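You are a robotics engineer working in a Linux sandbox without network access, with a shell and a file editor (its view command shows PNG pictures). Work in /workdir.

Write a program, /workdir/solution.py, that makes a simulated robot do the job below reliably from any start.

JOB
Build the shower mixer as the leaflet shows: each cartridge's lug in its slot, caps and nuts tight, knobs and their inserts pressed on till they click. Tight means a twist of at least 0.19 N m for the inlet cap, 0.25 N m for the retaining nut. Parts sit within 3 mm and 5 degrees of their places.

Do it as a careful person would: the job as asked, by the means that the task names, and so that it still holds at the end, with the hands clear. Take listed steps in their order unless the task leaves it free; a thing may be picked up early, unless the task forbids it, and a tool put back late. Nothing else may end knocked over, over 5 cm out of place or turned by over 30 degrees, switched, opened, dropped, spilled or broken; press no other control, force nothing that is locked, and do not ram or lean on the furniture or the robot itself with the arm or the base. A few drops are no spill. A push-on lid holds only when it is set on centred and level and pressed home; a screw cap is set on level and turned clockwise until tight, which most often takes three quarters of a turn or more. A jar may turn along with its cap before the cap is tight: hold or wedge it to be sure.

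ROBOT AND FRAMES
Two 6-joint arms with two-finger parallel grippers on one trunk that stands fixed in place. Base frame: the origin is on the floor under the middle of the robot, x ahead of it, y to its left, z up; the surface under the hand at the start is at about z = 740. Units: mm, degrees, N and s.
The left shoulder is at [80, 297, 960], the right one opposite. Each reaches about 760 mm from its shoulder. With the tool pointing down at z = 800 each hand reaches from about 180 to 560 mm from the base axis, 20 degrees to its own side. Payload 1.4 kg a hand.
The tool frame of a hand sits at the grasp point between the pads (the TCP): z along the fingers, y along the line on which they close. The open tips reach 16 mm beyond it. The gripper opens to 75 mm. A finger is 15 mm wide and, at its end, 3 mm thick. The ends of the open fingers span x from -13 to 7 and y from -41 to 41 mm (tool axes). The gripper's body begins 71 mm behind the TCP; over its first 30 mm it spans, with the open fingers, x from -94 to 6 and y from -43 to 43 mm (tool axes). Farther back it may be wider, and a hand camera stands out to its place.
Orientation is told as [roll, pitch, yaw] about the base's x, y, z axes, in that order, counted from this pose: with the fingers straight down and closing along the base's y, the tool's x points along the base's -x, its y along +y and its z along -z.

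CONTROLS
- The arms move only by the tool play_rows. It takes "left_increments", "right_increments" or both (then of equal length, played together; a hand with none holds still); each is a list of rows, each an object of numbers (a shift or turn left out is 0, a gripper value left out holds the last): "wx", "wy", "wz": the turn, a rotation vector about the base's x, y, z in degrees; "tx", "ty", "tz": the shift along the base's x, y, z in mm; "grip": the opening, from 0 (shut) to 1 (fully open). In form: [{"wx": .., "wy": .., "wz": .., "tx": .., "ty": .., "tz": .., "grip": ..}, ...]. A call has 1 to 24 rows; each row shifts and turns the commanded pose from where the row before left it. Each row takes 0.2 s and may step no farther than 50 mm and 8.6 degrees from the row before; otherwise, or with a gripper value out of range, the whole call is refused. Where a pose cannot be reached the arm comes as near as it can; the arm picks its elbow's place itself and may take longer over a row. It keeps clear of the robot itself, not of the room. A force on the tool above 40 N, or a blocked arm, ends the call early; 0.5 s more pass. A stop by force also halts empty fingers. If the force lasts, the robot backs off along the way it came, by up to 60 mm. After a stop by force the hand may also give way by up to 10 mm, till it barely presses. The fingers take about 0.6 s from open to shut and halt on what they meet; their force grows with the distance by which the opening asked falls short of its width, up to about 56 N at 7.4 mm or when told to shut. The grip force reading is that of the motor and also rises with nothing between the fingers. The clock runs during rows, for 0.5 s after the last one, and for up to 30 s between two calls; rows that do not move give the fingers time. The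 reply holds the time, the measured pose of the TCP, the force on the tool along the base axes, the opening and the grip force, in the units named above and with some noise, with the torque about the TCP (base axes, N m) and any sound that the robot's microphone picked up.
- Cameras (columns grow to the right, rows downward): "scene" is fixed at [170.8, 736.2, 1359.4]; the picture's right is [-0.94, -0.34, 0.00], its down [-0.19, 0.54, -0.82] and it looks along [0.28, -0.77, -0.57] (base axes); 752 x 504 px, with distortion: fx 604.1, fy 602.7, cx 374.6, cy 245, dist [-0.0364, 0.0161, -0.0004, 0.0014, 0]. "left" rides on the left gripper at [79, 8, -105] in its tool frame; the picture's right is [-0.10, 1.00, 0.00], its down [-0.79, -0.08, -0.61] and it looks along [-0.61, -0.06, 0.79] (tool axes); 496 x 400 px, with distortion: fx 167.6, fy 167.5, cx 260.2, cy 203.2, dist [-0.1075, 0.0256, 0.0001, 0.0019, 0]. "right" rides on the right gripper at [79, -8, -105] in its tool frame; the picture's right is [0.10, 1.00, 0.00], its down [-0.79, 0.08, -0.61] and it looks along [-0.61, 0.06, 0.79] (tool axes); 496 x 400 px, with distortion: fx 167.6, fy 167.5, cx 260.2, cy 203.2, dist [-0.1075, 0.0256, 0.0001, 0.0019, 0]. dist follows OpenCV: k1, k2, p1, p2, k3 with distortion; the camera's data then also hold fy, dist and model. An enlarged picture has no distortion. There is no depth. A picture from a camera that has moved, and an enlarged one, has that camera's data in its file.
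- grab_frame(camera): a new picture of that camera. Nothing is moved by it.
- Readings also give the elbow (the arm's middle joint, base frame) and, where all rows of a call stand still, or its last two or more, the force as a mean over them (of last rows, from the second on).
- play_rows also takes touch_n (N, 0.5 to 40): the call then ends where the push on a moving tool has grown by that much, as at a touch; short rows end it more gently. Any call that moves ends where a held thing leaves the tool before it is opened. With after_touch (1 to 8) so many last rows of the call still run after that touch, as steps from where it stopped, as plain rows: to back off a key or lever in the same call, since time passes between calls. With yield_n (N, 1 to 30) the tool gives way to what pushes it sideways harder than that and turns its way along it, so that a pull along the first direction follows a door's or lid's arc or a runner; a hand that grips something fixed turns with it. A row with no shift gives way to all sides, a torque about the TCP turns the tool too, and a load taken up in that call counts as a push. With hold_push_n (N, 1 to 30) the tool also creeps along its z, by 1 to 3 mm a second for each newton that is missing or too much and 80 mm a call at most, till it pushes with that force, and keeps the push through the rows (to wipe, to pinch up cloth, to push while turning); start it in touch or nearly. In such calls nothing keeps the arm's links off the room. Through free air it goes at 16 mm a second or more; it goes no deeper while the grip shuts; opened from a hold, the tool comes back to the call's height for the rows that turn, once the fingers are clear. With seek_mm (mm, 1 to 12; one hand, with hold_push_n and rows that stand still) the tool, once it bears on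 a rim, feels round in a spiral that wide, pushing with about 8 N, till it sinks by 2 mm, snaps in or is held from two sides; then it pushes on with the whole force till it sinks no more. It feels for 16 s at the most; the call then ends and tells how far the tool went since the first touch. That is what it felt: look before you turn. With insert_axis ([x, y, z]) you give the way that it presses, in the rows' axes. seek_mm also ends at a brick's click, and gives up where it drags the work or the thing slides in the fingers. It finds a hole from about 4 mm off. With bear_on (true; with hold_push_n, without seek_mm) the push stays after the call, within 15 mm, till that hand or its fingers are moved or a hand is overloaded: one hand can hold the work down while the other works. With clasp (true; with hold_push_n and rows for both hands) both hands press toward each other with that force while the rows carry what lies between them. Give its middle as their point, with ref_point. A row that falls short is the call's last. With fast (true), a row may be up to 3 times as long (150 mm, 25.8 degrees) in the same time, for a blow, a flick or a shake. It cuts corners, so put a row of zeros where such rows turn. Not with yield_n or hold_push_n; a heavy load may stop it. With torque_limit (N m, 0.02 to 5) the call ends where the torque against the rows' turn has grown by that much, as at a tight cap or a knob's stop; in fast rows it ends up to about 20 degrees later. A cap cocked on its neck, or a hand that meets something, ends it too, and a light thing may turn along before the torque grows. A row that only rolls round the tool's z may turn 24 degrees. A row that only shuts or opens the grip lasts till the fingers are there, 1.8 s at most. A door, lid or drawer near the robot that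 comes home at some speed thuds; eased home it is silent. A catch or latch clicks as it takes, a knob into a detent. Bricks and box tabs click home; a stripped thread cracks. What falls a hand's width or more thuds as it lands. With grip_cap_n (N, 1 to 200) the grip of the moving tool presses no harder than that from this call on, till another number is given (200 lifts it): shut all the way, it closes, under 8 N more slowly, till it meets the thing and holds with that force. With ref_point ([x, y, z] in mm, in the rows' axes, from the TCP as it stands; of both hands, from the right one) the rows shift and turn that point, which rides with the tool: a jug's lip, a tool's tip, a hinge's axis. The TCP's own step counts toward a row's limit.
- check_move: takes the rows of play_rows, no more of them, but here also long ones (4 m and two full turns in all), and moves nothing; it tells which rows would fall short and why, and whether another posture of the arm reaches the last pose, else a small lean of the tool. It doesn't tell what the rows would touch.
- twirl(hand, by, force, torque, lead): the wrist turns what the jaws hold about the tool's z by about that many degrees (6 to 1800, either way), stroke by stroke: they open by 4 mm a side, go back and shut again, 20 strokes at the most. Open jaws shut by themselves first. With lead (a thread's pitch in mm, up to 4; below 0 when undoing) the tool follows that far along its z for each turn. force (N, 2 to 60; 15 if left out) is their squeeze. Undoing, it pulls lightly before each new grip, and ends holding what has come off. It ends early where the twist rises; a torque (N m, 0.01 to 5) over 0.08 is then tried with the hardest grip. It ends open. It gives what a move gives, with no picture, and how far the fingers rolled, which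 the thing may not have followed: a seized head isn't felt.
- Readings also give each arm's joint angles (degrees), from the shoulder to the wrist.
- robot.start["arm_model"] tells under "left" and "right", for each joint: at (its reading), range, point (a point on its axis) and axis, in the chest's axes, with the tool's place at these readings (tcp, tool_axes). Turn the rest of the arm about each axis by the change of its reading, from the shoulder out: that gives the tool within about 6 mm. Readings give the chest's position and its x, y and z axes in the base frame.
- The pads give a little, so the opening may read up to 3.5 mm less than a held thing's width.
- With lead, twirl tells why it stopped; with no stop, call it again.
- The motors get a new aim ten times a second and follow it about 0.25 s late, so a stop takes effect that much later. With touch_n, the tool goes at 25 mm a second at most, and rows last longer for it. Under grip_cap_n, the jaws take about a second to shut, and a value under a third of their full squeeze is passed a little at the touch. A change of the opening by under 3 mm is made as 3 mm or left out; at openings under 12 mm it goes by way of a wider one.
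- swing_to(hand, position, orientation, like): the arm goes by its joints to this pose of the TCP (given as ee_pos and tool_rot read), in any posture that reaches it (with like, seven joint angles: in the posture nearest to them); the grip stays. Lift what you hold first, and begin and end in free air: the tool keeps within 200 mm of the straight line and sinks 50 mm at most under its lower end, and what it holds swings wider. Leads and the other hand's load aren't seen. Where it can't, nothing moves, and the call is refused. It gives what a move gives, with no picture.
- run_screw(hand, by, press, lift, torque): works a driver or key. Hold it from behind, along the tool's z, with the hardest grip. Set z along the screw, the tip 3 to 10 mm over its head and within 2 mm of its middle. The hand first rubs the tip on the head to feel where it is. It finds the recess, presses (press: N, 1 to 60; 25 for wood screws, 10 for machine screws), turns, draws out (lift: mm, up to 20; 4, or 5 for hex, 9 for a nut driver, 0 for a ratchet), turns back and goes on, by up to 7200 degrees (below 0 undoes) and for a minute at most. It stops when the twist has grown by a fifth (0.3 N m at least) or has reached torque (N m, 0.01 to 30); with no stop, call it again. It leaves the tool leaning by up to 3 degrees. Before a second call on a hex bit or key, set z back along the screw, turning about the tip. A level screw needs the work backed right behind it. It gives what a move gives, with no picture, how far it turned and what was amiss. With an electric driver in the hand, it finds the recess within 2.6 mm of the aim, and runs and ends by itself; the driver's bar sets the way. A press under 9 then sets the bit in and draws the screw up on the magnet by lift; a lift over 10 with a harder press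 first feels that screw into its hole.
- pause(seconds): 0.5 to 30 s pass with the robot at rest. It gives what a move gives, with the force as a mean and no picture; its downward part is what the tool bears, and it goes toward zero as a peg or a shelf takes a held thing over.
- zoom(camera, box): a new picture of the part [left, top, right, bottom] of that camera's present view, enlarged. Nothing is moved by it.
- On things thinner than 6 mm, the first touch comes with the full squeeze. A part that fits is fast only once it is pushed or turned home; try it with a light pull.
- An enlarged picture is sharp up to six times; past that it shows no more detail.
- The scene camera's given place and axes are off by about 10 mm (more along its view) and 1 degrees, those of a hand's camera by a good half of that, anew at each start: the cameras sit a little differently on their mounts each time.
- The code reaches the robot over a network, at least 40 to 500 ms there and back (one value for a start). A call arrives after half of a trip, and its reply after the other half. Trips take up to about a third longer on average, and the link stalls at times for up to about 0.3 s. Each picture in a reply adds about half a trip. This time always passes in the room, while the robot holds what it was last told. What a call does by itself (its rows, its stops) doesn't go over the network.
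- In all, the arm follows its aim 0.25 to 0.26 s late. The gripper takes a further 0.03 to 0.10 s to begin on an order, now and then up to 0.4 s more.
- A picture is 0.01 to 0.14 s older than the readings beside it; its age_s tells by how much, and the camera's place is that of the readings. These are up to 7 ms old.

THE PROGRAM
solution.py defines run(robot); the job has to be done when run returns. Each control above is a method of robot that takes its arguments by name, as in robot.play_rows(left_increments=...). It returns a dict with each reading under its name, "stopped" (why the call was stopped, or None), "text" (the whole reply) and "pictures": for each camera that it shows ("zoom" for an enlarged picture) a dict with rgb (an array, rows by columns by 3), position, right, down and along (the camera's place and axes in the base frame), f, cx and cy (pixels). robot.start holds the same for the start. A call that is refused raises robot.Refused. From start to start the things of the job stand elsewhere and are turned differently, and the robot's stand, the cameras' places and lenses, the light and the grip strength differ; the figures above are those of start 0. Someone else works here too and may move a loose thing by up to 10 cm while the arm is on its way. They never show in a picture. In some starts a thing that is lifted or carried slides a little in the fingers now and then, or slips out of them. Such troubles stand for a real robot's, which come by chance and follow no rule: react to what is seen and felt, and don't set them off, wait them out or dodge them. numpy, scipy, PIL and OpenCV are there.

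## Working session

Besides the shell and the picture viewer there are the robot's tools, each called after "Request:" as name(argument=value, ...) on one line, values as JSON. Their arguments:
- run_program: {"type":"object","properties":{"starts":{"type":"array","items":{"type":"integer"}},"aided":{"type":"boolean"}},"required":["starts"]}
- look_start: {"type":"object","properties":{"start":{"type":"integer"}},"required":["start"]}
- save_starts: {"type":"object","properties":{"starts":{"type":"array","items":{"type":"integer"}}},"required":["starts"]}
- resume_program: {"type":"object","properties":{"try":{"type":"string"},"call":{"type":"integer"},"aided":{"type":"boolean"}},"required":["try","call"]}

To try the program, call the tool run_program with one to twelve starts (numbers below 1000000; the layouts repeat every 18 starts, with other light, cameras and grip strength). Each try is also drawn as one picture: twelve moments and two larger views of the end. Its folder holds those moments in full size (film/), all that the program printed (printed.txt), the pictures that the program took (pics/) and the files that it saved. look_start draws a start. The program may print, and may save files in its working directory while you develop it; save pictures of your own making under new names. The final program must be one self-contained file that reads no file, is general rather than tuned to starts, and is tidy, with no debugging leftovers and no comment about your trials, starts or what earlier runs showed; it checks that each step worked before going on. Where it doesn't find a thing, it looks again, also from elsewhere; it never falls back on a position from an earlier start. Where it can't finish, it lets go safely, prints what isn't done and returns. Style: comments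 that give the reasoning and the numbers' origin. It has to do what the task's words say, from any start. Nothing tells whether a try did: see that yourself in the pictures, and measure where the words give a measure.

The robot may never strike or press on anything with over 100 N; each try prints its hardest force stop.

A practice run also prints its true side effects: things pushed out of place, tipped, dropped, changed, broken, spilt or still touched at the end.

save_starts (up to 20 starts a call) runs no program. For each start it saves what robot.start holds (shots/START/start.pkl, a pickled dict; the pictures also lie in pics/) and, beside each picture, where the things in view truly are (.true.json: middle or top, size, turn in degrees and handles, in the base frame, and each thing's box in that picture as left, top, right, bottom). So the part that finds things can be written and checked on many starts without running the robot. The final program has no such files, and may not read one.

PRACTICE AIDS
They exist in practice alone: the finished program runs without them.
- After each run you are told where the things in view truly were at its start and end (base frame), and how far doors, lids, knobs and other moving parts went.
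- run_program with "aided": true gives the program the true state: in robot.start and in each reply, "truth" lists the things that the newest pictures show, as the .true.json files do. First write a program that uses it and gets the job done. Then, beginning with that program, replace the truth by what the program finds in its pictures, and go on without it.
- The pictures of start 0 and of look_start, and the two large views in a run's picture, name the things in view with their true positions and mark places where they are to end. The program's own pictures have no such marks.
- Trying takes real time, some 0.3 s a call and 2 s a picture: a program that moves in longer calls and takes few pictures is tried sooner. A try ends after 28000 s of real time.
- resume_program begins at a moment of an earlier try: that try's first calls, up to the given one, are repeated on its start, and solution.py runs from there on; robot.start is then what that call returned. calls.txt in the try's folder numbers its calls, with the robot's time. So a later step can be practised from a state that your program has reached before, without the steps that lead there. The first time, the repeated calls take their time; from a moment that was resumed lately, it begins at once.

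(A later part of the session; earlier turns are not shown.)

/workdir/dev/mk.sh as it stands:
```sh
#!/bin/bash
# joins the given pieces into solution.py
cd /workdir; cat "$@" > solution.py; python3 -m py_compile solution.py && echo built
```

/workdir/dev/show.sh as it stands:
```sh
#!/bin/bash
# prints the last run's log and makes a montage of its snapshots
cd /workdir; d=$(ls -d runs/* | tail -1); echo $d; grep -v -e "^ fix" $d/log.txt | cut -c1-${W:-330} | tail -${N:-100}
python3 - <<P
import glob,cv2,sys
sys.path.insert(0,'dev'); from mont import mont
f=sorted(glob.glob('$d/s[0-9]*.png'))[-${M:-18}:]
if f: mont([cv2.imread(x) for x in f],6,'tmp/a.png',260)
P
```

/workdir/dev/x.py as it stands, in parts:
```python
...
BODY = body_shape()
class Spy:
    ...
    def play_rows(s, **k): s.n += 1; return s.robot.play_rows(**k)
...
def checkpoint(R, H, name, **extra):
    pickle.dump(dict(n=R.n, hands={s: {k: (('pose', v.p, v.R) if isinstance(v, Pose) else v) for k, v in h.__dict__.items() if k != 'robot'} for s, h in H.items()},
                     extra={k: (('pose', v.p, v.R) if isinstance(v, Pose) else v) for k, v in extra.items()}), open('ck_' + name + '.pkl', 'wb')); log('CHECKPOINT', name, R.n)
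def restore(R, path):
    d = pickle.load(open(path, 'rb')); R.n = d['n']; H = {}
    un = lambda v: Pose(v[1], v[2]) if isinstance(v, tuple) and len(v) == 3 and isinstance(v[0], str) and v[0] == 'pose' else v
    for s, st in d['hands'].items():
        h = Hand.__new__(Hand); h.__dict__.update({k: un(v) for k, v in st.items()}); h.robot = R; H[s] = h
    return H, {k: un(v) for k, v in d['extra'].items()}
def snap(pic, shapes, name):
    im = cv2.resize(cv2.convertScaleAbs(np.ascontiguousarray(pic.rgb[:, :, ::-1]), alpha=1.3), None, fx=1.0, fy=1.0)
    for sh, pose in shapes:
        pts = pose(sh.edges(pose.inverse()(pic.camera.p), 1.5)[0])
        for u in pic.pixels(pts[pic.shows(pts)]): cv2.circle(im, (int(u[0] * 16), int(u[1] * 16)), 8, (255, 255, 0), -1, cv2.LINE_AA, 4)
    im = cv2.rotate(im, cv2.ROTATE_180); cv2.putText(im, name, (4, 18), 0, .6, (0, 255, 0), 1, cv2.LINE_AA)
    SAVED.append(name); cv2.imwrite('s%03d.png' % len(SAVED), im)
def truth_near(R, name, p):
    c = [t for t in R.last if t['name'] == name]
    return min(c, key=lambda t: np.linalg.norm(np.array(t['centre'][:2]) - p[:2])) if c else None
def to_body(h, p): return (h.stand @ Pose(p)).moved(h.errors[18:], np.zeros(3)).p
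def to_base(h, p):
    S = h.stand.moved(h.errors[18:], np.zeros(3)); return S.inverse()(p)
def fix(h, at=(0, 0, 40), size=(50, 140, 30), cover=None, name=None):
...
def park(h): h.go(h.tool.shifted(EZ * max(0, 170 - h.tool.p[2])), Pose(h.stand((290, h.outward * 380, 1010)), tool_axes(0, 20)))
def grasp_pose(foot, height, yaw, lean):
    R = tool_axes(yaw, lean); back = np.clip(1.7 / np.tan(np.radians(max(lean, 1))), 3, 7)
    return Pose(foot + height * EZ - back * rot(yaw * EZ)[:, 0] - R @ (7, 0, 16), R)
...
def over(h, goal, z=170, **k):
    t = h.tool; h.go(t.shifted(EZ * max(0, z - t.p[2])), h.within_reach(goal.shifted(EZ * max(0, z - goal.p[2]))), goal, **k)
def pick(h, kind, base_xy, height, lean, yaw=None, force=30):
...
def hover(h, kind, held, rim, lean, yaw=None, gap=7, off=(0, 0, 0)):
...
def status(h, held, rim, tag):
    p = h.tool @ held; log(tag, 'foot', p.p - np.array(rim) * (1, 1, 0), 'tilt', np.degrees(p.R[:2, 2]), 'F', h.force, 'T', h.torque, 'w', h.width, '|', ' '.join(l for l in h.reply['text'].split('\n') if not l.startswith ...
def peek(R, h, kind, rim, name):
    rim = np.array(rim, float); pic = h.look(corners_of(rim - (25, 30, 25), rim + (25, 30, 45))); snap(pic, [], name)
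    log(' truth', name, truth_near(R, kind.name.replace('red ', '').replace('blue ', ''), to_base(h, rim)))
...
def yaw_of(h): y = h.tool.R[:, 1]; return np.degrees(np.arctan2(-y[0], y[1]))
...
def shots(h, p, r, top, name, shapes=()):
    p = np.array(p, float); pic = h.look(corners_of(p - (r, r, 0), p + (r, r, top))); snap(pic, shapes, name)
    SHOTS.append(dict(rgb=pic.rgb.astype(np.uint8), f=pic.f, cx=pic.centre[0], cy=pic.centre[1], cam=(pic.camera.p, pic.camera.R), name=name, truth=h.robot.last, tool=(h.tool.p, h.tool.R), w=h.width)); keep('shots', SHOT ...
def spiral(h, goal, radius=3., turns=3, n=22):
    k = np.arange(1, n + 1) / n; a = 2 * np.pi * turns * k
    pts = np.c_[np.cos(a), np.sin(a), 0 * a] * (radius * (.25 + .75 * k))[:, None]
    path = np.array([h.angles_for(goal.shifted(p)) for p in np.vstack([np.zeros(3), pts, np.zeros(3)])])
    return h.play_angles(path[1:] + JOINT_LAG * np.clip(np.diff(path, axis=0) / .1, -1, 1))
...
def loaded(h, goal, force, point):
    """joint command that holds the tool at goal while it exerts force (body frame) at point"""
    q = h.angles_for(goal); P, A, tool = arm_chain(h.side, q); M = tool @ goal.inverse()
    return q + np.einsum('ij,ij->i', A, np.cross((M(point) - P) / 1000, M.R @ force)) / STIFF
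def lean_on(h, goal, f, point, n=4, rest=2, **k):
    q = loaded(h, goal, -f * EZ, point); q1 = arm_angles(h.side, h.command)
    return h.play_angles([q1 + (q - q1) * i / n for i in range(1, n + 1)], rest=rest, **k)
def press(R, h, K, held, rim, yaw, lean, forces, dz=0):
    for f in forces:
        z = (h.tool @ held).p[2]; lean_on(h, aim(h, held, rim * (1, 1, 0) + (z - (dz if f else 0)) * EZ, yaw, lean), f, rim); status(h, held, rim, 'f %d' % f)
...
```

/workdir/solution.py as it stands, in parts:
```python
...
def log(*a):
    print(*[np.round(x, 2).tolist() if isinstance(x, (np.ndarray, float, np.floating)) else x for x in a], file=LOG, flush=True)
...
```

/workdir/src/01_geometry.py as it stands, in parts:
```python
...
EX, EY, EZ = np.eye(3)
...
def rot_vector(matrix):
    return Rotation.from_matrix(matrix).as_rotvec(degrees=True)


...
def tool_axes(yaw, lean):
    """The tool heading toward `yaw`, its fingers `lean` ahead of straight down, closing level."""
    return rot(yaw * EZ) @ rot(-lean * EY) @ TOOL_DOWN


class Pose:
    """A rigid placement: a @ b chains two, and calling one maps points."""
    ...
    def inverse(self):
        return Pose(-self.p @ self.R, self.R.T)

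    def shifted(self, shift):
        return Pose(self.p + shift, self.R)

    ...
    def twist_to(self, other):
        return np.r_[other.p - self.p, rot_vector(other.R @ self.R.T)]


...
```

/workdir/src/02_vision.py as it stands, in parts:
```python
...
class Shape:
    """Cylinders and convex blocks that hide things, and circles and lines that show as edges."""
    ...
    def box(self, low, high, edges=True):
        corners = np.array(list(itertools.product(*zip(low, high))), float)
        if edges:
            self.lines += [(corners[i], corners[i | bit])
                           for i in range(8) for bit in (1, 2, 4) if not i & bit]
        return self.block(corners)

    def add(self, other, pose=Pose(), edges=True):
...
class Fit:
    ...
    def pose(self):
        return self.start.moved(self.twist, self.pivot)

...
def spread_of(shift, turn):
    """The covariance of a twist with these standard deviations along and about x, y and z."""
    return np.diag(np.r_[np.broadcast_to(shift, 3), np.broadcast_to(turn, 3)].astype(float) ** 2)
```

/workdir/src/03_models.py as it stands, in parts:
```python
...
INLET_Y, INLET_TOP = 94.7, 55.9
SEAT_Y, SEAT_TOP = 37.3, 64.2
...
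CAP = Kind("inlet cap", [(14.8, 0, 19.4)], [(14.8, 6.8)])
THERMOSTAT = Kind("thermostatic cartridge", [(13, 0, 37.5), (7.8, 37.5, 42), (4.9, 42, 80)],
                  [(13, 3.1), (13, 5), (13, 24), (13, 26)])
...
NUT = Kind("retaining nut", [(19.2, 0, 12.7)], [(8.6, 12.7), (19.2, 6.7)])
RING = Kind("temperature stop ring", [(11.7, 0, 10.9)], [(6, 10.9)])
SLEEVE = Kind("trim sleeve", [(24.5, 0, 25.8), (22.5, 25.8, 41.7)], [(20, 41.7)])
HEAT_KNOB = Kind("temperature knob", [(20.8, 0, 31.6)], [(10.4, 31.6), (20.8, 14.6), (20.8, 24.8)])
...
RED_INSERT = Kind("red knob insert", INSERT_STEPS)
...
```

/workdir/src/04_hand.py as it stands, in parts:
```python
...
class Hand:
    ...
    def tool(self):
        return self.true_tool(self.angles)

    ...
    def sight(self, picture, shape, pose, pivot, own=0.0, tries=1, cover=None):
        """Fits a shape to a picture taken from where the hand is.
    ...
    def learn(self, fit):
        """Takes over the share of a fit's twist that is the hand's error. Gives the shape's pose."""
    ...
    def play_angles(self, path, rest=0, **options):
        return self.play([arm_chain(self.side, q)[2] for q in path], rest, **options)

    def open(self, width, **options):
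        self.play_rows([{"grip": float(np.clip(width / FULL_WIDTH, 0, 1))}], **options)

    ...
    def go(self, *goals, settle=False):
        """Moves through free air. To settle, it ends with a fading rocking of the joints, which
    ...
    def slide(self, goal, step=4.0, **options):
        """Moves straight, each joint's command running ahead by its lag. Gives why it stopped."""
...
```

View /workdir/tmp/a.png

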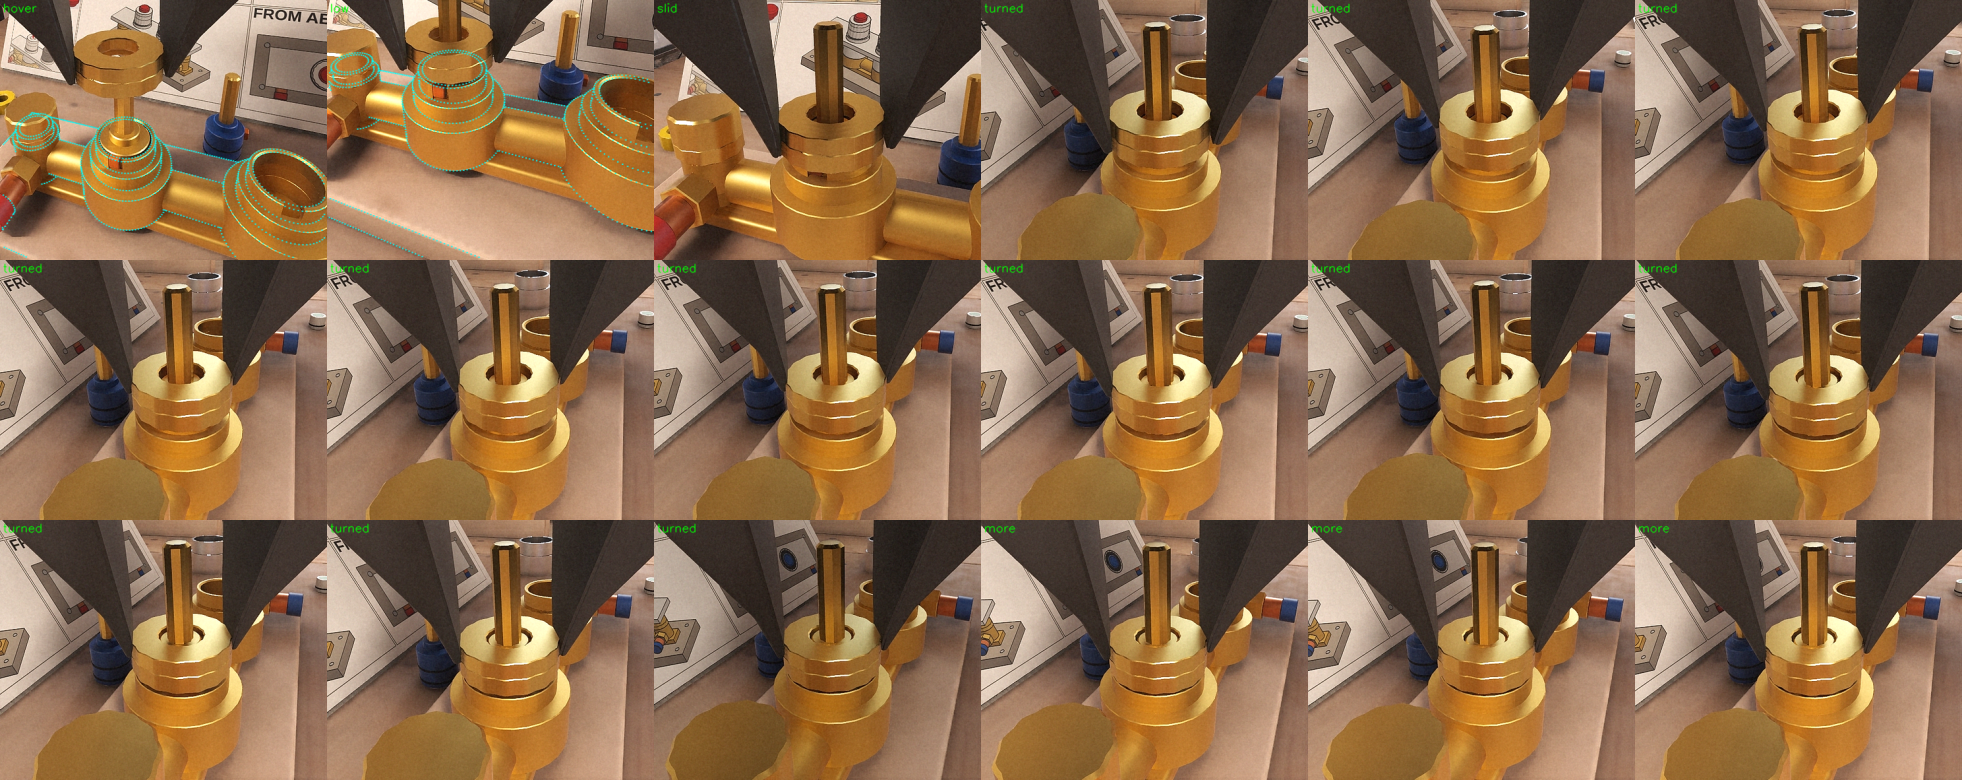

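```bash
cd /workdir
cat >> dev/x.py <<'E'
def pulse(h, goal, f, point, n=8, hold=4):
    fs = np.r_[np.linspace(0, f, n + 1)[1:], [f] * hold, np.linspace(f, 0, 6)[1:]]
    return h.play_angles([loaded(h, goal, -x * EZ, point) for x in fs], rest=1)
E
cat > dev/m10.py <<'E'
def run(robot):
    R = Spy(robot); H, X = restore(R, '/workdir/runs/027_start0/ck_nutdone.pkl'); h = H['left']; rim = np.array((0, SEAT_Y, SEAT_TOP))
    h.open(0); p = np.array((0, INLET_Y, 69.)); Rm = tool_axes(-15, 30); g = Pose(p - Rm @ (7, 0, 16), Rm)
    over(h, g.shifted(15 * EZ), settle=True); fix(h); h.go(g.shifted(8 * EZ), settle=True); h.slide(g.shifted(-2 * EZ), step=2)
    for f in (20, 26, 32):
        g1 = h.tool; s = pulse(h, g1, f, p); log('pulse', f, h.tool((7, 0, 16)) - p, h.force, s)
    g1 = h.tool
    for f in np.arange(14, 34, 2):
        s = lean_on(h, g1, f, p, n=2); log('ramp', f, h.tool((7, 0, 16)) - p, h.force, h.command.twist_to(h.reading), s)
        if s: break
    else: lean_on(h, g1, 0, p)
    h.go(h.tool.shifted(60 * EZ)); h.go(h.tool, settle=True)
    K = RING; held = pick(h, K, (632, 219), 4, 30, force=200); h.in_step = False; h.go(h.tool, settle=True)
    at = hover(h, K, held, rim * (1, 1, 0) + 106 * EZ, 30, gap=8); yaw = yaw_of(h)
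    checkpoint(R, H, 'ringhover', held=held)
    h.slide(at(99), step=2); status(h, held, rim, 'slid'); peek(R, h, K, rim + 30 * EZ, 'slid')
    if (h.tool @ held).p[2] > 103.5: spiral(h, at(99)); status(h, held, rim, 'spiral'); peek(R, h, K, rim + 30 * EZ, 'spiral')
    for z in (88, 76, 66):
        h.slide(at(z), step=3); status(h, held, rim, 'to %d' % z); peek(R, h, K, rim + 15 * EZ, 'down')
    checkpoint(R, H, 'ringon', held=held)
    press(R, h, K, held, rim, yaw, 30, (6, 12, 16, 0)); peek(R, h, K, rim + 15 * EZ, 'pressed')
    h.open(45); h.slide(h.tool.shifted(60 * EZ), step=8); h.in_step = False; peek(R, h, K, rim + 15 * EZ, 'left')
    K = SLEEVE; held = pick(h, K, (585, 321), 28, 30, force=200); h.slide(h.tool.shifted(40 * EZ), step=8); h.in_step = False; h.go(h.tool, settle=True)
    at = hover(h, K, held, rim * (1, 1, 0) + 80 * EZ, 30, gap=8); yaw = yaw_of(h)
    checkpoint(R, H, 'sleevehover', held=held)
    for z in (64, 54, 44):
        h.slide(at(z), step=3); status(h, held, rim, 'to %d' % z); peek(R, h, K, rim, 'down')
    press(R, h, K, held, rim, yaw, 30, (6, 12, 16, 0)); peek(R, h, K, rim, 'pressed')
    checkpoint(R, H, 'sleeveon', held=held)
E
dev/mk.sh src/0[1-5]*.py dev/dbg.py dev/x.py dev/m10.py
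```

```text
built
```

Request:
resume_program(try="027_start0", call=354, aided=true)

```text
start 0: the program ran to its end; ended at 718 s after 86 calls; force stops 0; side effects: shower sleeve0 is still touched; picture: runs/028_start0/film.png
truly, at the start (base frame, mm): check valve middle [393.0, 251.0, 748.0], turned -77.0 degrees; inlet filter middle [314.0, 142.0, 747.0], turned 10.0 degrees; check valve middle [501.0, -183.0, 748.0], turned 107.0 degrees; inlet filter middle [382.0, -52.0, 747.0], turned -11.0 degrees; thermostatic cartridge middle [360.0, 203.0, 780.0], turned -5.0 degrees; trim sleeve middle [585.0, 321.0, 761.0], turned -146.0 degrees; diverter cartridge middle [639.0, 24.0, 774.0], turned 0.0 degrees; trim sleeve middle [640.0, -227.0, 761.0], turned -32.0 degrees; temperature stop ring middle [632.0, 219.0, 745.0], turned 90.0 degrees; face plate middle [450.0, 52.0, 744.0], turned 90.0 degrees; inlet cap middle [353.0, -111.0, 750.0], turned -145.0 degrees; inlet cap middle [370.0, -6.0, 750.0], turned -165.0 degrees; retaining nut middle [566.0, 241.0, 746.0], turned -91.0 degrees; temperature knob middle [469.0, 274.0, 756.0], turned 125.0 degrees; knob insert middle [370.0, 306.0, 748.0], turned 172.0 degrees; retaining nut middle [344.0, -197.0, 746.0], turned 71.0 degrees
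truly, at the end (base frame, mm): check valve middle [501.0, -183.0, 748.0], turned 107.0 degrees; inlet filter middle [382.0, -52.0, 747.0], turned -11.0 degrees; thermostatic cartridge middle [568.0, 77.0, 806.0], turned -92.0 degrees; trim sleeve middle [571.0, 77.0, 809.0], turned -171.0 degrees; diverter cartridge middle [639.0, 24.0, 774.0], turned 0.0 degrees; trim sleeve middle [640.0, -227.0, 761.0], turned -32.0 degrees; temperature stop ring middle [570.0, 77.0, 816.0], turned 74.0 degrees; face plate middle [450.0, 52.0, 744.0], turned 90.0 degrees; inlet cap middle [353.0, -111.0, 750.0], turned -145.0 degrees; inlet cap middle [570.0, 134.0, 799.0], turned -82.0 degrees; retaining nut middle [570.0, 77.0, 804.0], turned -66.0 degrees; temperature knob middle [469.0, 274.0, 756.0], turned 125.0 degrees; knob insert middle [370.0, 306.0, 748.0], turned 172.0 degrees; retaining nut middle [344.0, -197.0, 746.0], turned 71.0 degrees; flow knob middle [420.0, -181.0, 753.0], turned 42.0 degrees; knob insert middle [582.0, -137.0, 748.0], turned 130.0 degrees
```

```bash
cd /workdir; dev/show.sh | sed -e "s/'name': '[a-z ]*', //; s/'size': [^]]*], //; s/stops so far: [0-9]*//"
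```

```text
runs/028_start0
pulse 20 [0.33, 0.78, 3.55] [-1.0, 0.9, 2.9] None
pulse 26 [-0.1, 0.03, 3.67] [-1.3, 1.2, 0.0] None
pulse 32 [-0.68, -1.16, 3.87] [-2.8, 0.7, -0.5] None
ramp 14 [-3.4, -0.16, -1.89] [0.1, -0.3, 12.3] [56.64, -17.22, 62.01, -4.49, -13.73, 0.12] None
ramp 16 [-4.71, -0.5, -2.98] [0.4, -0.7, 13.4] [64.55, -20.49, 69.14, -5.04, -15.74, 0.18] None
ramp 18 [-4.72, -0.39, -3.69] [1.5, -0.4, 15.2] [73.9, -23.31, 76.29, -5.7, -17.81, 0.19] None
ramp 20 [-5.29, -0.57, -4.27] [1.8, 0.8, 17.9] [82.89, -26.49, 83.16, -6.32, -19.69, 0.11] None
ramp 22 [-5.99, -0.46, -5.59] [0.9, 0.1, 19.5] [91.81, -29.41, 88.94, -6.99, -21.76, 0.12] None
ramp 24 [-1.37, -0.81, 1.95] [-1.6, 1.3, 7.8] [0.0, 0.0, 0.0, 0.0, 0.0, 0.0] stopped in row 4 (left hand): the arm was blocked (hand on something outside); the commanded pose is now the measured one
 see temperature stop ring 0.65 [-5.53, 0.5, 0.76, 0.41, -0.66, -0.03] [60.55, 183.28, 0.02]
 see temperature stop ring 0.58 [0.66, -1.56, 0.62, 0.12, -0.71, -0.07] [59.65, 181.93, -0.02]
 down [-0.6, 0.2, 1.42, 0.18, -0.08, -0.01]
 shut 22.8 55.7
 in hand 0.58 [-0.97, -0.17, 2.09, -0.48, -0.96, 0.27] 22.8
 hover [1.85, 1.44, 9.42]
 hover [2.01, 0.52, 9.28]
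 hover [0.07, -1.18, 12.53]
CHECKPOINT ringhover 391
slid foot [1.24, -0.13, 102.89] tilt [-0.1, -0.01] F [0.4, 0.1, 4.2] T [0.0, 0.06, -0.02] w 22.8 | 
 truth slid {'centre': [570.0, 77.0, 849.0], 'yaw': 75.0, 'tilt': 1, 'foot_top_z': [843.0, 855.0]}
to 88 foot [-0.18, -0.04, 85.69] tilt [0.35, -0.05] F [1.0, 0.3, 0.7] T [0.01, 0.01, 0.0] w 22.8 | 
 truth down {'centre': [569.0, 78.0, 832.0], 'yaw': 75.0, 'tilt': 2, 'foot_top_z': [826.0, 838.0]}
to 76 foot [-0.19, 0.51, 75.26] tilt [0.33, -0.14] F [-0.2, 0.8, 0.6] T [-0.01, -0.01, 0.01] w 22.8 | 
 truth down {'centre': [569.0, 78.0, 821.0], 'yaw': 74.0, 'tilt': 2, 'foot_top_z': [816.0, 827.0]}
to 66 foot [0.77, -0.36, 69.11] tilt [0.16, -0.06] F [-1.0, 1.1, 3.5] T [0.01, 0.01, -0.01] w 22.8 | 
 truth down {'centre': [570.0, 77.0, 816.0], 'yaw': 74.0, 'tilt': 2, 'foot_top_z': [810.0, 822.0]}
CHECKPOINT ringon 399
f 6 foot [-0.08, -0.67, 68.42] tilt [0.08, -0.01] F [0.4, 0.1, 7.2] T [0.0, -0.07, 0.02] w 22.8 | 
f 12 foot [-1.01, -0.39, 66.01] tilt [0.34, -0.15] F [0.5, -0.6, 11.6] T [-0.01, -0.16, 0.01] w 22.8 | 
f 16 foot [-2.68, 0.06, 63.92] tilt [0.52, -0.24] F [-1.0, 0.3, 16.0] T [-0.01, -0.25, 0.0] w 22.8 | 
f 0 foot [1.04, 0.6, 69.74] tilt [-0.36, 0.22] F [-2.2, 0.1, 1.2] T [-0.01, -0.02, 0.0] w 22.8 | 
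 truth pressed {'centre': [570.0, 77.0, 816.0], 'yaw': 74.0, 'tilt': 1, 'foot_top_z': [810.0, 822.0]}
 truth left {'centre': [570.0, 77.0, 816.0], 'yaw': 74.0, 'tilt': 0, 'foot_top_z': [810.0, 821.0]}
 see trim sleeve 0.75 [-4.97, 2.72, 2.69, 0.64, -0.32, 0.0] [14.0, 286.71, 0.06]
 see trim sleeve 0.75 [0.26, 0.56, 0.65, 0.52, 0.2, -0.01] [14.35, 286.31, 0.04]
 down [0.53, 0.91, -0.42, -0.19, -0.16, 0.14]
 shut 43.8 55.7
 in hand 0.73 [0.31, -0.06, 0.42, -0.16, 0.19, 0.09] 43.8
 hover [1.05, 1.91, 9.34]
 hover [-1.53, 2.3, 5.9]
 hover [-1.01, 0.13, 6.02]
CHECKPOINT sleevehover 429
to 64 foot [0.09, 0.92, 64.5] tilt [0.3, -0.04] F [1.3, -0.1, -0.4] T [-0.03, 0.04, 0.03] w 43.8 | 
 truth down {'centre': [571.0, 77.0, 825.0], 'yaw': -171.0, 'tilt': 0, 'foot_top_z': [804.0, 846.0]}
to 54 foot [-0.4, 0.07, 54.82] tilt [0.22, -0.02] F [0.1, 0.4, -0.3] T [-0.01, 0.02, 0.02] w 43.8 | 
 truth down {'centre': [571.0, 77.0, 815.0], 'yaw': -171.0, 'tilt': 0, 'foot_top_z': [794.0, 836.0]}
to 44 foot [0.12, 1.17, 48.82] tilt [0.14, 0.02] F [0.4, -0.3, 4.0] T [0.06, -0.03, 0.02] w 43.8 | 
 truth down {'centre': [571.0, 77.0, 809.0], 'yaw': -171.0, 'tilt': 0, 'foot_top_z': [788.0, 830.0]}
f 6 foot [-1.12, 0.19, 47.03] tilt [0.19, -0.1] F [-1.4, 0.0, 5.3] T [0.04, -0.07, 0.07] w 43.8 | 
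f 12 foot [-2.32, 0.19, 45.25] tilt [0.2, -0.1] F [1.7, -2.4, 11.7] T [0.02, 0.18, 0.01] w 43.8 | 
f 16 foot [-3.94, 0.52, 42.96] tilt [0.59, -0.22] F [3.2, -0.2, 14.8] T [-0.09, 0.27, 0.0] w 43.8 | 
f 0 foot [-0.26, 0.13, 48.95] tilt [-0.33, 0.17] F [-2.4, 0.6, 1.0] T [0.0, 0.01, -0.02] w 43.8 | 
 truth pressed {'centre': [571.0, 77.0, 809.0], 'yaw': -171.0, 'tilt': 0, 'foot_top_z': [788.0, 830.0]}
CHECKPOINT sleeveon 440
```

View /workdir/tmp/a.png

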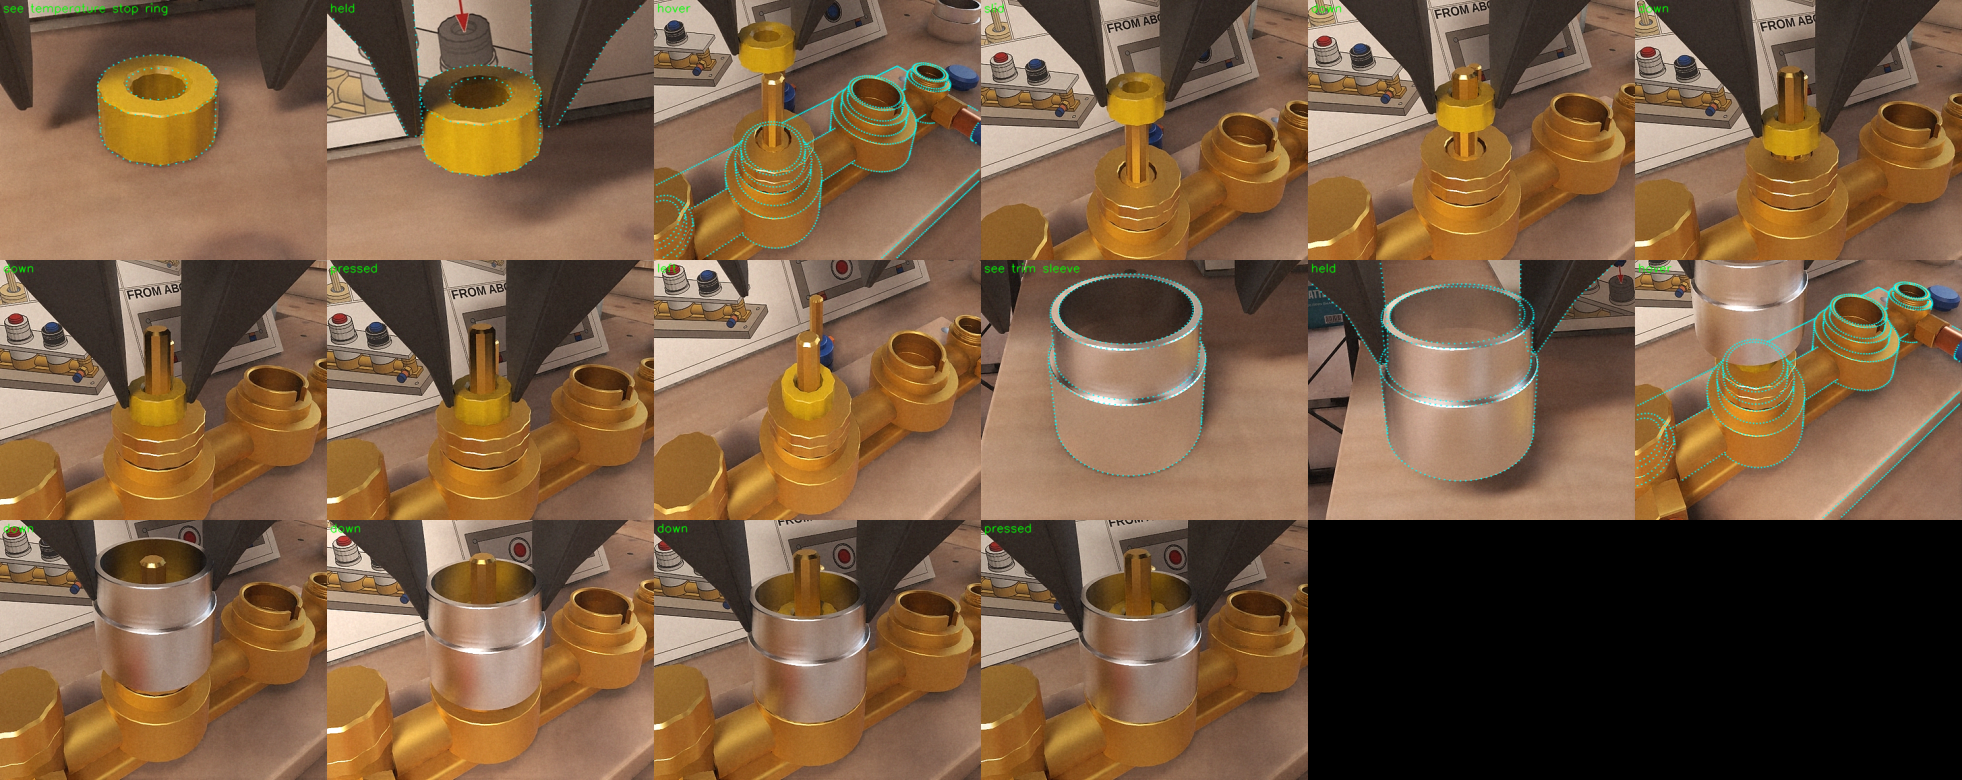

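```bash
cd /workdir
cat > dev/m11.py <<'E'
def run(robot):
    R = Spy(robot); H, X = restore(R, '/workdir/runs/028_start0/ck_sleeveon.pkl'); h = H['left']; rim = np.array((0, SEAT_Y, SEAT_TOP)); ax = rim * (1, 1, 0)
    h.open(65); h.slide(h.tool.shifted(60 * EZ), step=8); h.in_step = False; h.go(h.tool, settle=True)
    for K, z in ((THERMOSTAT, 26.3), (NUT, 57.4), (RING, 70.3), (SLEEVE, 48.5)): BODY.add(K.shape, Pose(ax + z * EZ))
    BODY.add(CAP.shape, Pose((0, INLET_Y, 49.3)))
    K = HEAT_KNOB; held = pick(h, K, (469, 274), 12, 30, force=200); h.slide(h.tool.shifted(40 * EZ), step=8); h.in_step = False; h.go(h.tool, settle=True)
    at = hover(h, K, held, ax + 106 * EZ, 30, gap=8); yaw = yaw_of(h)
    checkpoint(R, H, 'knobhover', held=held)
    for z in (99, 92):
        h.slide(at(z), step=2); status(h, held, rim, 'to %d' % z); peek(R, h, K, rim + 30 * EZ, 'down')
    for f in (4, 8, 12, 16, 20, 25, 30):
        z = (h.tool @ held).p[2]; pulse(h, at(z), f, rim); status(h, held, rim, 'pulse %d' % f); peek(R, h, K, rim + 30 * EZ, 'pulse')
    h.open(62); h.slide(h.tool.shifted(60 * EZ), step=8); h.in_step = False; h.go(h.tool, settle=True); shots(h, ax + 70 * EZ, 28, 60, 'knob on'); t = truth_near(R, K.name, to_base(h, rim)); log(t)
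    checkpoint(R, H, 'knobon'); top = t['foot_top_z'][1] - 740; BODY.add(K.shape, Pose(ax + (top - 31.8) * EZ))
    K = RED_INSERT; held = pick(h, K, (370, 306), 7.5, 30, force=200); h.slide(h.tool.shifted(40 * EZ), step=8)
    at = hover(h, K, held, ax + top * EZ, 30, gap=8)
    checkpoint(R, H, 'inserthover', held=held)
    h.slide(at(top - 8), step=2); status(h, held, rim, 'slid'); peek(R, h, K, ax + top * EZ, 'down')
    for f in (4, 8, 12, 16, 20, 25):
        z = (h.tool @ held).p[2]; pulse(h, at(z), f, rim); status(h, held, rim, 'pulse %d' % f); peek(R, h, K, ax + top * EZ, 'pulse')
    checkpoint(R, H, 'inserton', held=held)
E
dev/mk.sh src/0[1-5]*.py dev/dbg.py dev/x.py dev/m11.py
```

```text
built
```

Request:
resume_program(try="028_start0", call=440, aided=true)

```text
start 0: the program ran to its end; ended at 856 s after 80 calls; force stops 0; side effects: shower button0 is still touched; picture: runs/029_start0/film.png
truly, at the start (base frame, mm): check valve middle [393.0, 251.0, 748.0], turned -77.0 degrees; inlet filter middle [314.0, 142.0, 747.0], turned 10.0 degrees; check valve middle [501.0, -183.0, 748.0], turned 107.0 degrees; inlet filter middle [382.0, -52.0, 747.0], turned -11.0 degrees; thermostatic cartridge middle [360.0, 203.0, 780.0], turned -5.0 degrees; trim sleeve middle [585.0, 321.0, 761.0], turned -146.0 degrees; diverter cartridge middle [639.0, 24.0, 774.0], turned 0.0 degrees; trim sleeve middle [640.0, -227.0, 761.0], turned -32.0 degrees; temperature stop ring middle [632.0, 219.0, 745.0], turned 90.0 degrees; face plate middle [450.0, 52.0, 744.0], turned 90.0 degrees; inlet cap middle [353.0, -111.0, 750.0], turned -145.0 degrees; inlet cap middle [370.0, -6.0, 750.0], turned -165.0 degrees; retaining nut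 middle [566.0, 241.0, 746.0], turned -91.0 degrees; temperature knob middle [469.0, 274.0, 756.0], turned 125.0 degrees; knob insert middle [370.0, 306.0, 748.0], turned 172.0 degrees; retaining nut middle [344.0, -197.0, 746.0], turned 71.0 degrees
truly, at the end (base frame, mm): check valve middle [501.0, -183.0, 748.0], turned 107.0 degrees; inlet filter middle [382.0, -52.0, 747.0], turned -11.0 degrees; thermostatic cartridge middle [568.0, 77.0, 806.0], turned -92.0 degrees; trim sleeve middle [571.0, 77.0, 809.0], turned -171.0 degrees; diverter cartridge middle [639.0, 24.0, 774.0], turned 0.0 degrees; trim sleeve middle [640.0, -227.0, 761.0], turned -32.0 degrees; face plate middle [450.0, 52.0, 744.0], turned 90.0 degrees; inlet cap middle [353.0, -111.0, 750.0], turned -145.0 degrees; inlet cap middle [570.0, 134.0, 799.0], turned -82.0 degrees; retaining nut middle [570.0, 77.0, 804.0], turned -66.0 degrees; temperature knob middle [570.0, 77.0, 847.0], turned 107.0 degrees; knob insert middle [570.0, 77.0, 864.0], turned 150.0 degrees; retaining nut middle [344.0, -197.0, 746.0], turned 71.0 degrees; flow knob middle [420.0, -181.0, 753.0], turned 42.0 degrees; knob insert middle [582.0, -137.0, 748.0], turned 130.0 degrees; shower mixer leaflet middle [775.0, 52.0, 873.0], turned -91.0 degrees
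```

```bash
cd /workdir; M=24 dev/show.sh | sed -e "s/'name': '[a-z ]*', //; s/'size': [^]]*], //; s/stops so far: [0-9]*//"
```

```text
runs/029_start0
 see temperature knob 0.63 [-5.38, 2.64, 1.14, 0.54, 0.61, 0.03] [-99.67, 239.22, 0.07]
 see temperature knob 0.66 [-1.99, -0.47, 0.39, 0.52, 0.65, -0.02] [-100.18, 237.86, 0.08]
 down [-0.92, 0.29, 0.71, 0.0, 0.01, 0.01]
 shut 41.3 55.7
 in hand 0.63 [0.46, 0.04, 0.65, -0.28, 0.31, 0.16] 41.3
 hover [0.69, 2.43, 5.43]
 hover [0.59, 0.26, 7.28]
CHECKPOINT knobhover 463
to 99 foot [0.08, -0.31, 105.06] tilt [-0.29, 0.14] F [-1.9, 0.9, 4.6] T [0.05, 0.07, -0.03] w 41.3 | 
 truth down {'centre': [571.0, 77.0, 861.0], 'yaw': 107.0, 'tilt': 0, 'foot_top_z': [844.0, 877.0]}
to 92 foot [0.26, -0.15, 104.37] tilt [-0.26, 0.22] F [-1.2, 1.1, 7.1] T [0.14, 0.12, 0.0] w 41.3 | 
 truth down {'centre': [571.0, 77.0, 860.0], 'yaw': 107.0, 'tilt': 0, 'foot_top_z': [844.0, 877.0]}
pulse 4 foot [-2.41, 1.08, 99.77] tilt [0.5, -0.27] F [-0.6, -0.2, -1.5] T [-0.01, -0.02, 0.03] w 41.3 | 
 truth pulse {'centre': [569.0, 78.0, 854.0], 'yaw': 107.0, 'tilt': 0, 'foot_top_z': [838.0, 870.0]}
pulse 8 foot [-1.78, 0.76, 94.91] tilt [0.41, -0.24] F [0.6, -0.9, -1.5] T [0.01, 0.01, 0.0] w 41.3 | 
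 truth pulse {'centre': [570.0, 77.0, 849.0], 'yaw': 107.0, 'tilt': 0, 'foot_top_z': [833.0, 865.0]}
pulse 12 foot [-1.85, 0.6, 94.95] tilt [0.23, -0.15] F [-2.5, 0.7, -1.4] T [0.01, -0.01, 0.01] w 41.3 | 
 truth pulse {'centre': [570.0, 77.0, 850.0], 'yaw': 107.0, 'tilt': 0, 'foot_top_z': [833.0, 866.0]}
pulse 16 foot [-1.44, 2.02, 93.81] tilt [0.06, -0.06] F [-2.3, 0.6, -0.8] T [0.02, -0.01, -0.01] w 41.3 | 
 truth pulse {'centre': [570.0, 77.0, 849.0], 'yaw': 107.0, 'tilt': 1, 'foot_top_z': [832.0, 865.0]}
pulse 20 foot [-1.7, 1.65, 94.09] tilt [0.15, -0.1] F [-2.6, 0.6, -1.1] T [-0.06, -0.01, -0.03] w 41.3 | 
 truth pulse {'centre': [570.0, 77.0, 850.0], 'yaw': 107.0, 'tilt': 1, 'foot_top_z': [833.0, 866.0]}
pulse 25 foot [-1.97, 0.86, 94.92] tilt [0.41, -0.24] F [-1.2, 0.5, -0.7] T [-0.01, -0.01, 0.0] w 41.3 | 
 truth pulse {'centre': [570.0, 77.0, 849.0], 'yaw': 107.0, 'tilt': 0, 'foot_top_z': [833.0, 866.0]}
pulse 30 foot [-2.41, 0.62, 92.47] tilt [0.33, -0.19] F [-1.9, 0.8, -4.4] T [-0.03, -0.11, 0.04] w 41.3 | heard: snap 
 truth pulse {'centre': [570.0, 77.0, 847.0], 'yaw': 107.0, 'tilt': 0, 'foot_top_z': [831.0, 863.0]}
{'centre': [570.0, 77.0, 847.0], 'yaw': 107.0, 'tilt': 0, 'foot_top_z': [831.0, 863.0]}
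CHECKPOINT knobon 485
 see red knob insert 0.64 [-6.03, 3.58, 1.38, 0.32, -0.42, -0.0] [-201.95, 271.8, 0.06]
 see red knob insert 0.62 [-0.12, -0.14, -0.02, 0.29, 0.03, -0.02] [-201.95, 271.16, 0.0]
 down [-2.42, -0.07, 0.47, -0.05, 0.31, 0.03]
 shut 24.8 55.5
 in hand 0.61 [0.0, -0.03, 1.14, -0.21, -0.38, 0.12] 24.8
 hover [0.01, -1.26, 8.12]
 hover [0.79, 1.28, 8.7]
 hover [0.14, -1.11, 8.13]
CHECKPOINT inserthover 506
slid foot [0.92, -0.8, 122.98] tilt [-0.35, 0.2] F [-1.4, 0.2, 5.7] T [0.01, 0.01, -0.04] w 24.8 | 
 truth down {'centre': [571.0, 76.0, 870.0], 'yaw': 150.0, 'tilt': 1, 'foot_top_z': [862.0, 879.0]}
pulse 4 foot [-1.6, 0.26, 123.4] tilt [0.27, -0.12] F [-0.6, 1.1, -0.3] T [-0.01, 0.03, 0.03] w 24.8 | 
 truth pulse {'centre': [569.0, 77.0, 870.0], 'yaw': 150.0, 'tilt': 1, 'foot_top_z': [861.0, 878.0]}
pulse 8 foot [-1.09, 0.1, 120.98] tilt [0.23, -0.2] F [-0.5, 0.7, -0.8] T [0.01, -0.01, 0.02] w 24.8 | 
 truth pulse {'centre': [570.0, 77.0, 867.0], 'yaw': 150.0, 'tilt': 1, 'foot_top_z': [859.0, 875.0]}
pulse 12 foot [-0.98, 0.02, 119.38] tilt [0.23, -0.2] F [-1.0, 1.5, -0.1] T [0.0, -0.01, 0.0] w 24.8 | 
 truth pulse {'centre': [570.0, 77.0, 866.0], 'yaw': 150.0, 'tilt': 1, 'foot_top_z': [857.0, 874.0]}
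pulse 16 foot [-1.52, 0.15, 118.04] tilt [0.02, -0.19] F [-2.1, 0.5, -2.0] T [-0.03, -0.09, -0.02] w 24.8 | heard: snap 
 truth pulse {'centre': [570.0, 77.0, 864.0], 'yaw': 150.0, 'tilt': 1, 'foot_top_z': [856.0, 872.0]}
pulse 20 foot [-1.2, 1.22, 117.93] tilt [0.15, -0.16] F [-2.0, 0.9, -2.2] T [0.01, -0.1, 0.03] w 24.8 | 
 truth pulse {'centre': [570.0, 77.0, 864.0], 'yaw': 150.0, 'tilt': 0, 'foot_top_z': [856.0, 872.0]}
pulse 25 foot [-1.05, 1.7, 117.84] tilt [0.06, -0.11] F [-1.2, 0.4, -1.1] T [0.02, -0.04, 0.02] w 24.8 | 
 truth pulse {'centre': [570.0, 77.0, 864.0], 'yaw': 150.0, 'tilt': 0, 'foot_top_z': [856.0, 872.0]}
CHECKPOINT inserton 520
```

View /workdir/tmp/a.png

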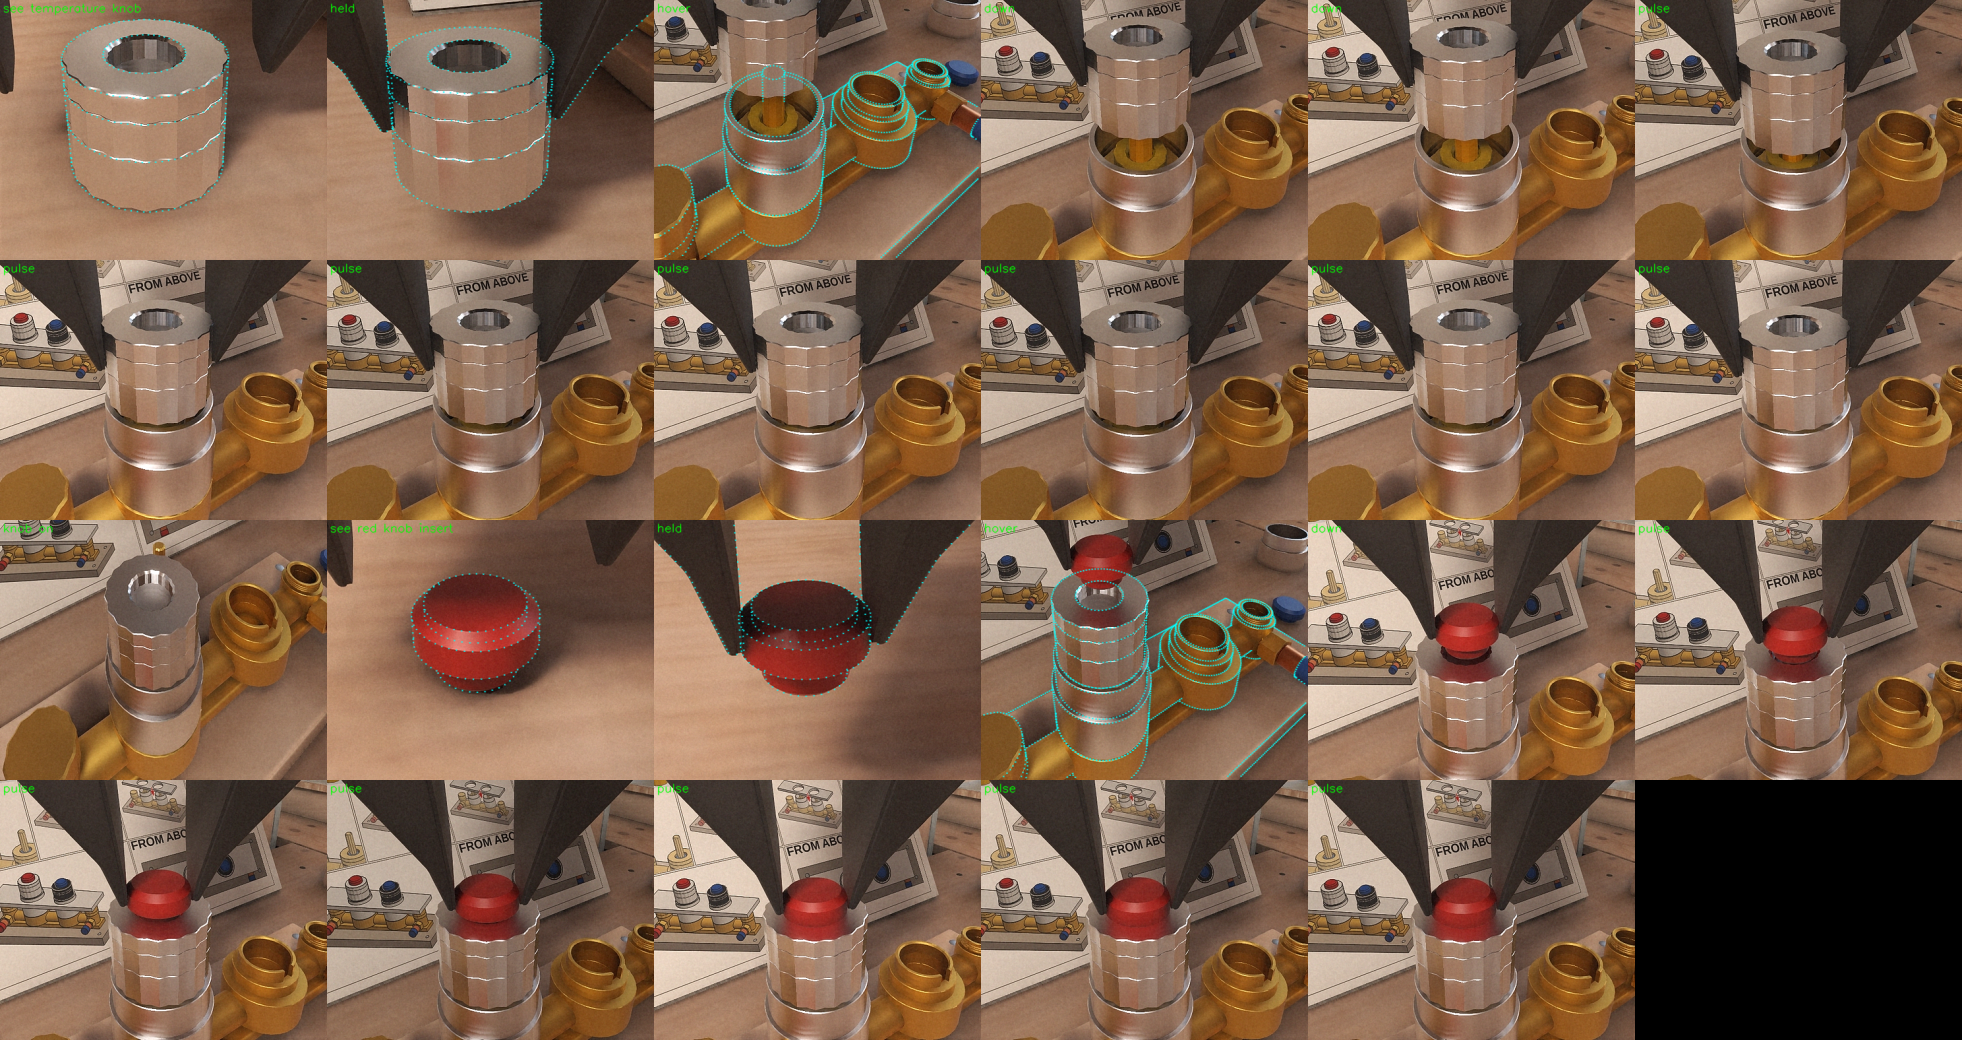

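```bash
cd /workdir
cat > dev/m12.py <<'E'
def plate_shape():
    s = Shape().box((-30, -116, 0), (30, 116, 9))
    s.circles += [(np.array((0, y, 9.)), EZ, 23.) for y in (SEAT_Y, -SEAT_Y)]
    return s
class PL: shape = plate_shape(); name = 'face plate'; radius = 70; height = 9
def run(robot):
    R = Spy(robot); H, X = restore(R, '/workdir/runs/028_start0/ck_sleeveon.pkl'); h = H['left']; rim = np.array((0, SEAT_Y, SEAT_TOP)); ax = rim * (1, 1, 0)
    h.open(65); h.slide(h.tool.shifted(60 * EZ), step=8); h.in_step = False; park(h)
    for K, z in ((THERMOSTAT, 26.3), (NUT, 57.4), (RING, 70.3), (SLEEVE, 48.5)): BODY.add(K.shape, Pose(ax + z * EZ))
    BODY.add(CAP.shape, Pose((0, INLET_Y, 49.3)))
    h = H['right']; rim = rim * (1, -1, 1); K = SLEEVE
    held = pick(h, K, (640, -227), 28, 32, force=200); h.slide(h.tool.shifted(40 * EZ), step=8); h.in_step = False; h.go(h.tool, settle=True)
    at = hover(h, K, held, rim, 32, gap=8); h.slide(at(45), step=3); status(h, held, rim, 'sleeve'); peek(R, h, K, rim, 'sleeve')
    h.open(65); h.slide(h.tool.shifted(60 * EZ), step=8); h.in_step = False; park(h); BODY.add(K.shape, Pose(rim * (1, 1, 0) + 48.5 * EZ))
    h = H['left']; pose = Pose(to_body(h, (450, 52, 740)) * (1, 1, 0))
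    h.open(50); over(h, grasp_pose(pose.p, 90, 0, 30)); fix(h)
    for k in range(2):
        pic = shots(h, pose.p, 125, 10, 'plate'); fit = h.sight(pic, PL.shape, pose, pose.p, spread_of((5, 5, .1), (.1, .1, 2)), tries=3); pose = h.learn(fit); log('plate', fit.support, pose.p, rot_vector(pose.R))
        snap(pic, [(PL.shape, pose)], 'fit'); h.go(grasp_pose(pose.p * (1, 1, 0), 25, 0, 30), settle=True)
    log([t for t in R.last if 'leaf' in t['name'] or 'plate' in t['name']])
    checkpoint(R, H, 'plateover', pose=pose)
    pic = shots(h, pose.p, 65, 10, 'plate'); fit = h.sight(pic, PL.shape, pose, pose.p, spread_of((2, 2, .1), (.1, .1, 1))); pose = h.learn(fit); snap(pic, [(PL.shape, pose)], 'fit'); log('plate', fit.support, pose.p, rot_vector(pose.R))
    yaw = rot_vector(pose.R)[2]; g = grasp_pose(pose.p * (1, 1, 0), 2.5, yaw, 30); h.slide(g); log('down', g.twist_to(h.tool), h.force)
    h.play_rows([{'grip': 0.0}], grip_cap_n=200); log('shut', h.width); held = h.tool.inverse() @ pose
    h.slide(h.tool.shifted(60 * EZ), step=5); h.in_step = False; t = h.tool; h.go(h.tool, settle=True); log('sag', t.twist_to(h.tool))
    shots(h, (h.tool @ held).p, 125, 10, 'held', [(PL.shape, h.tool @ held)]); log([t for t in R.last if 'plate' in t['name']])
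    checkpoint(R, H, 'plateheld', held=held)
E
dev/mk.sh src/0[1-5]*.py dev/dbg.py dev/x.py dev/m12.py
```

```text
built
```

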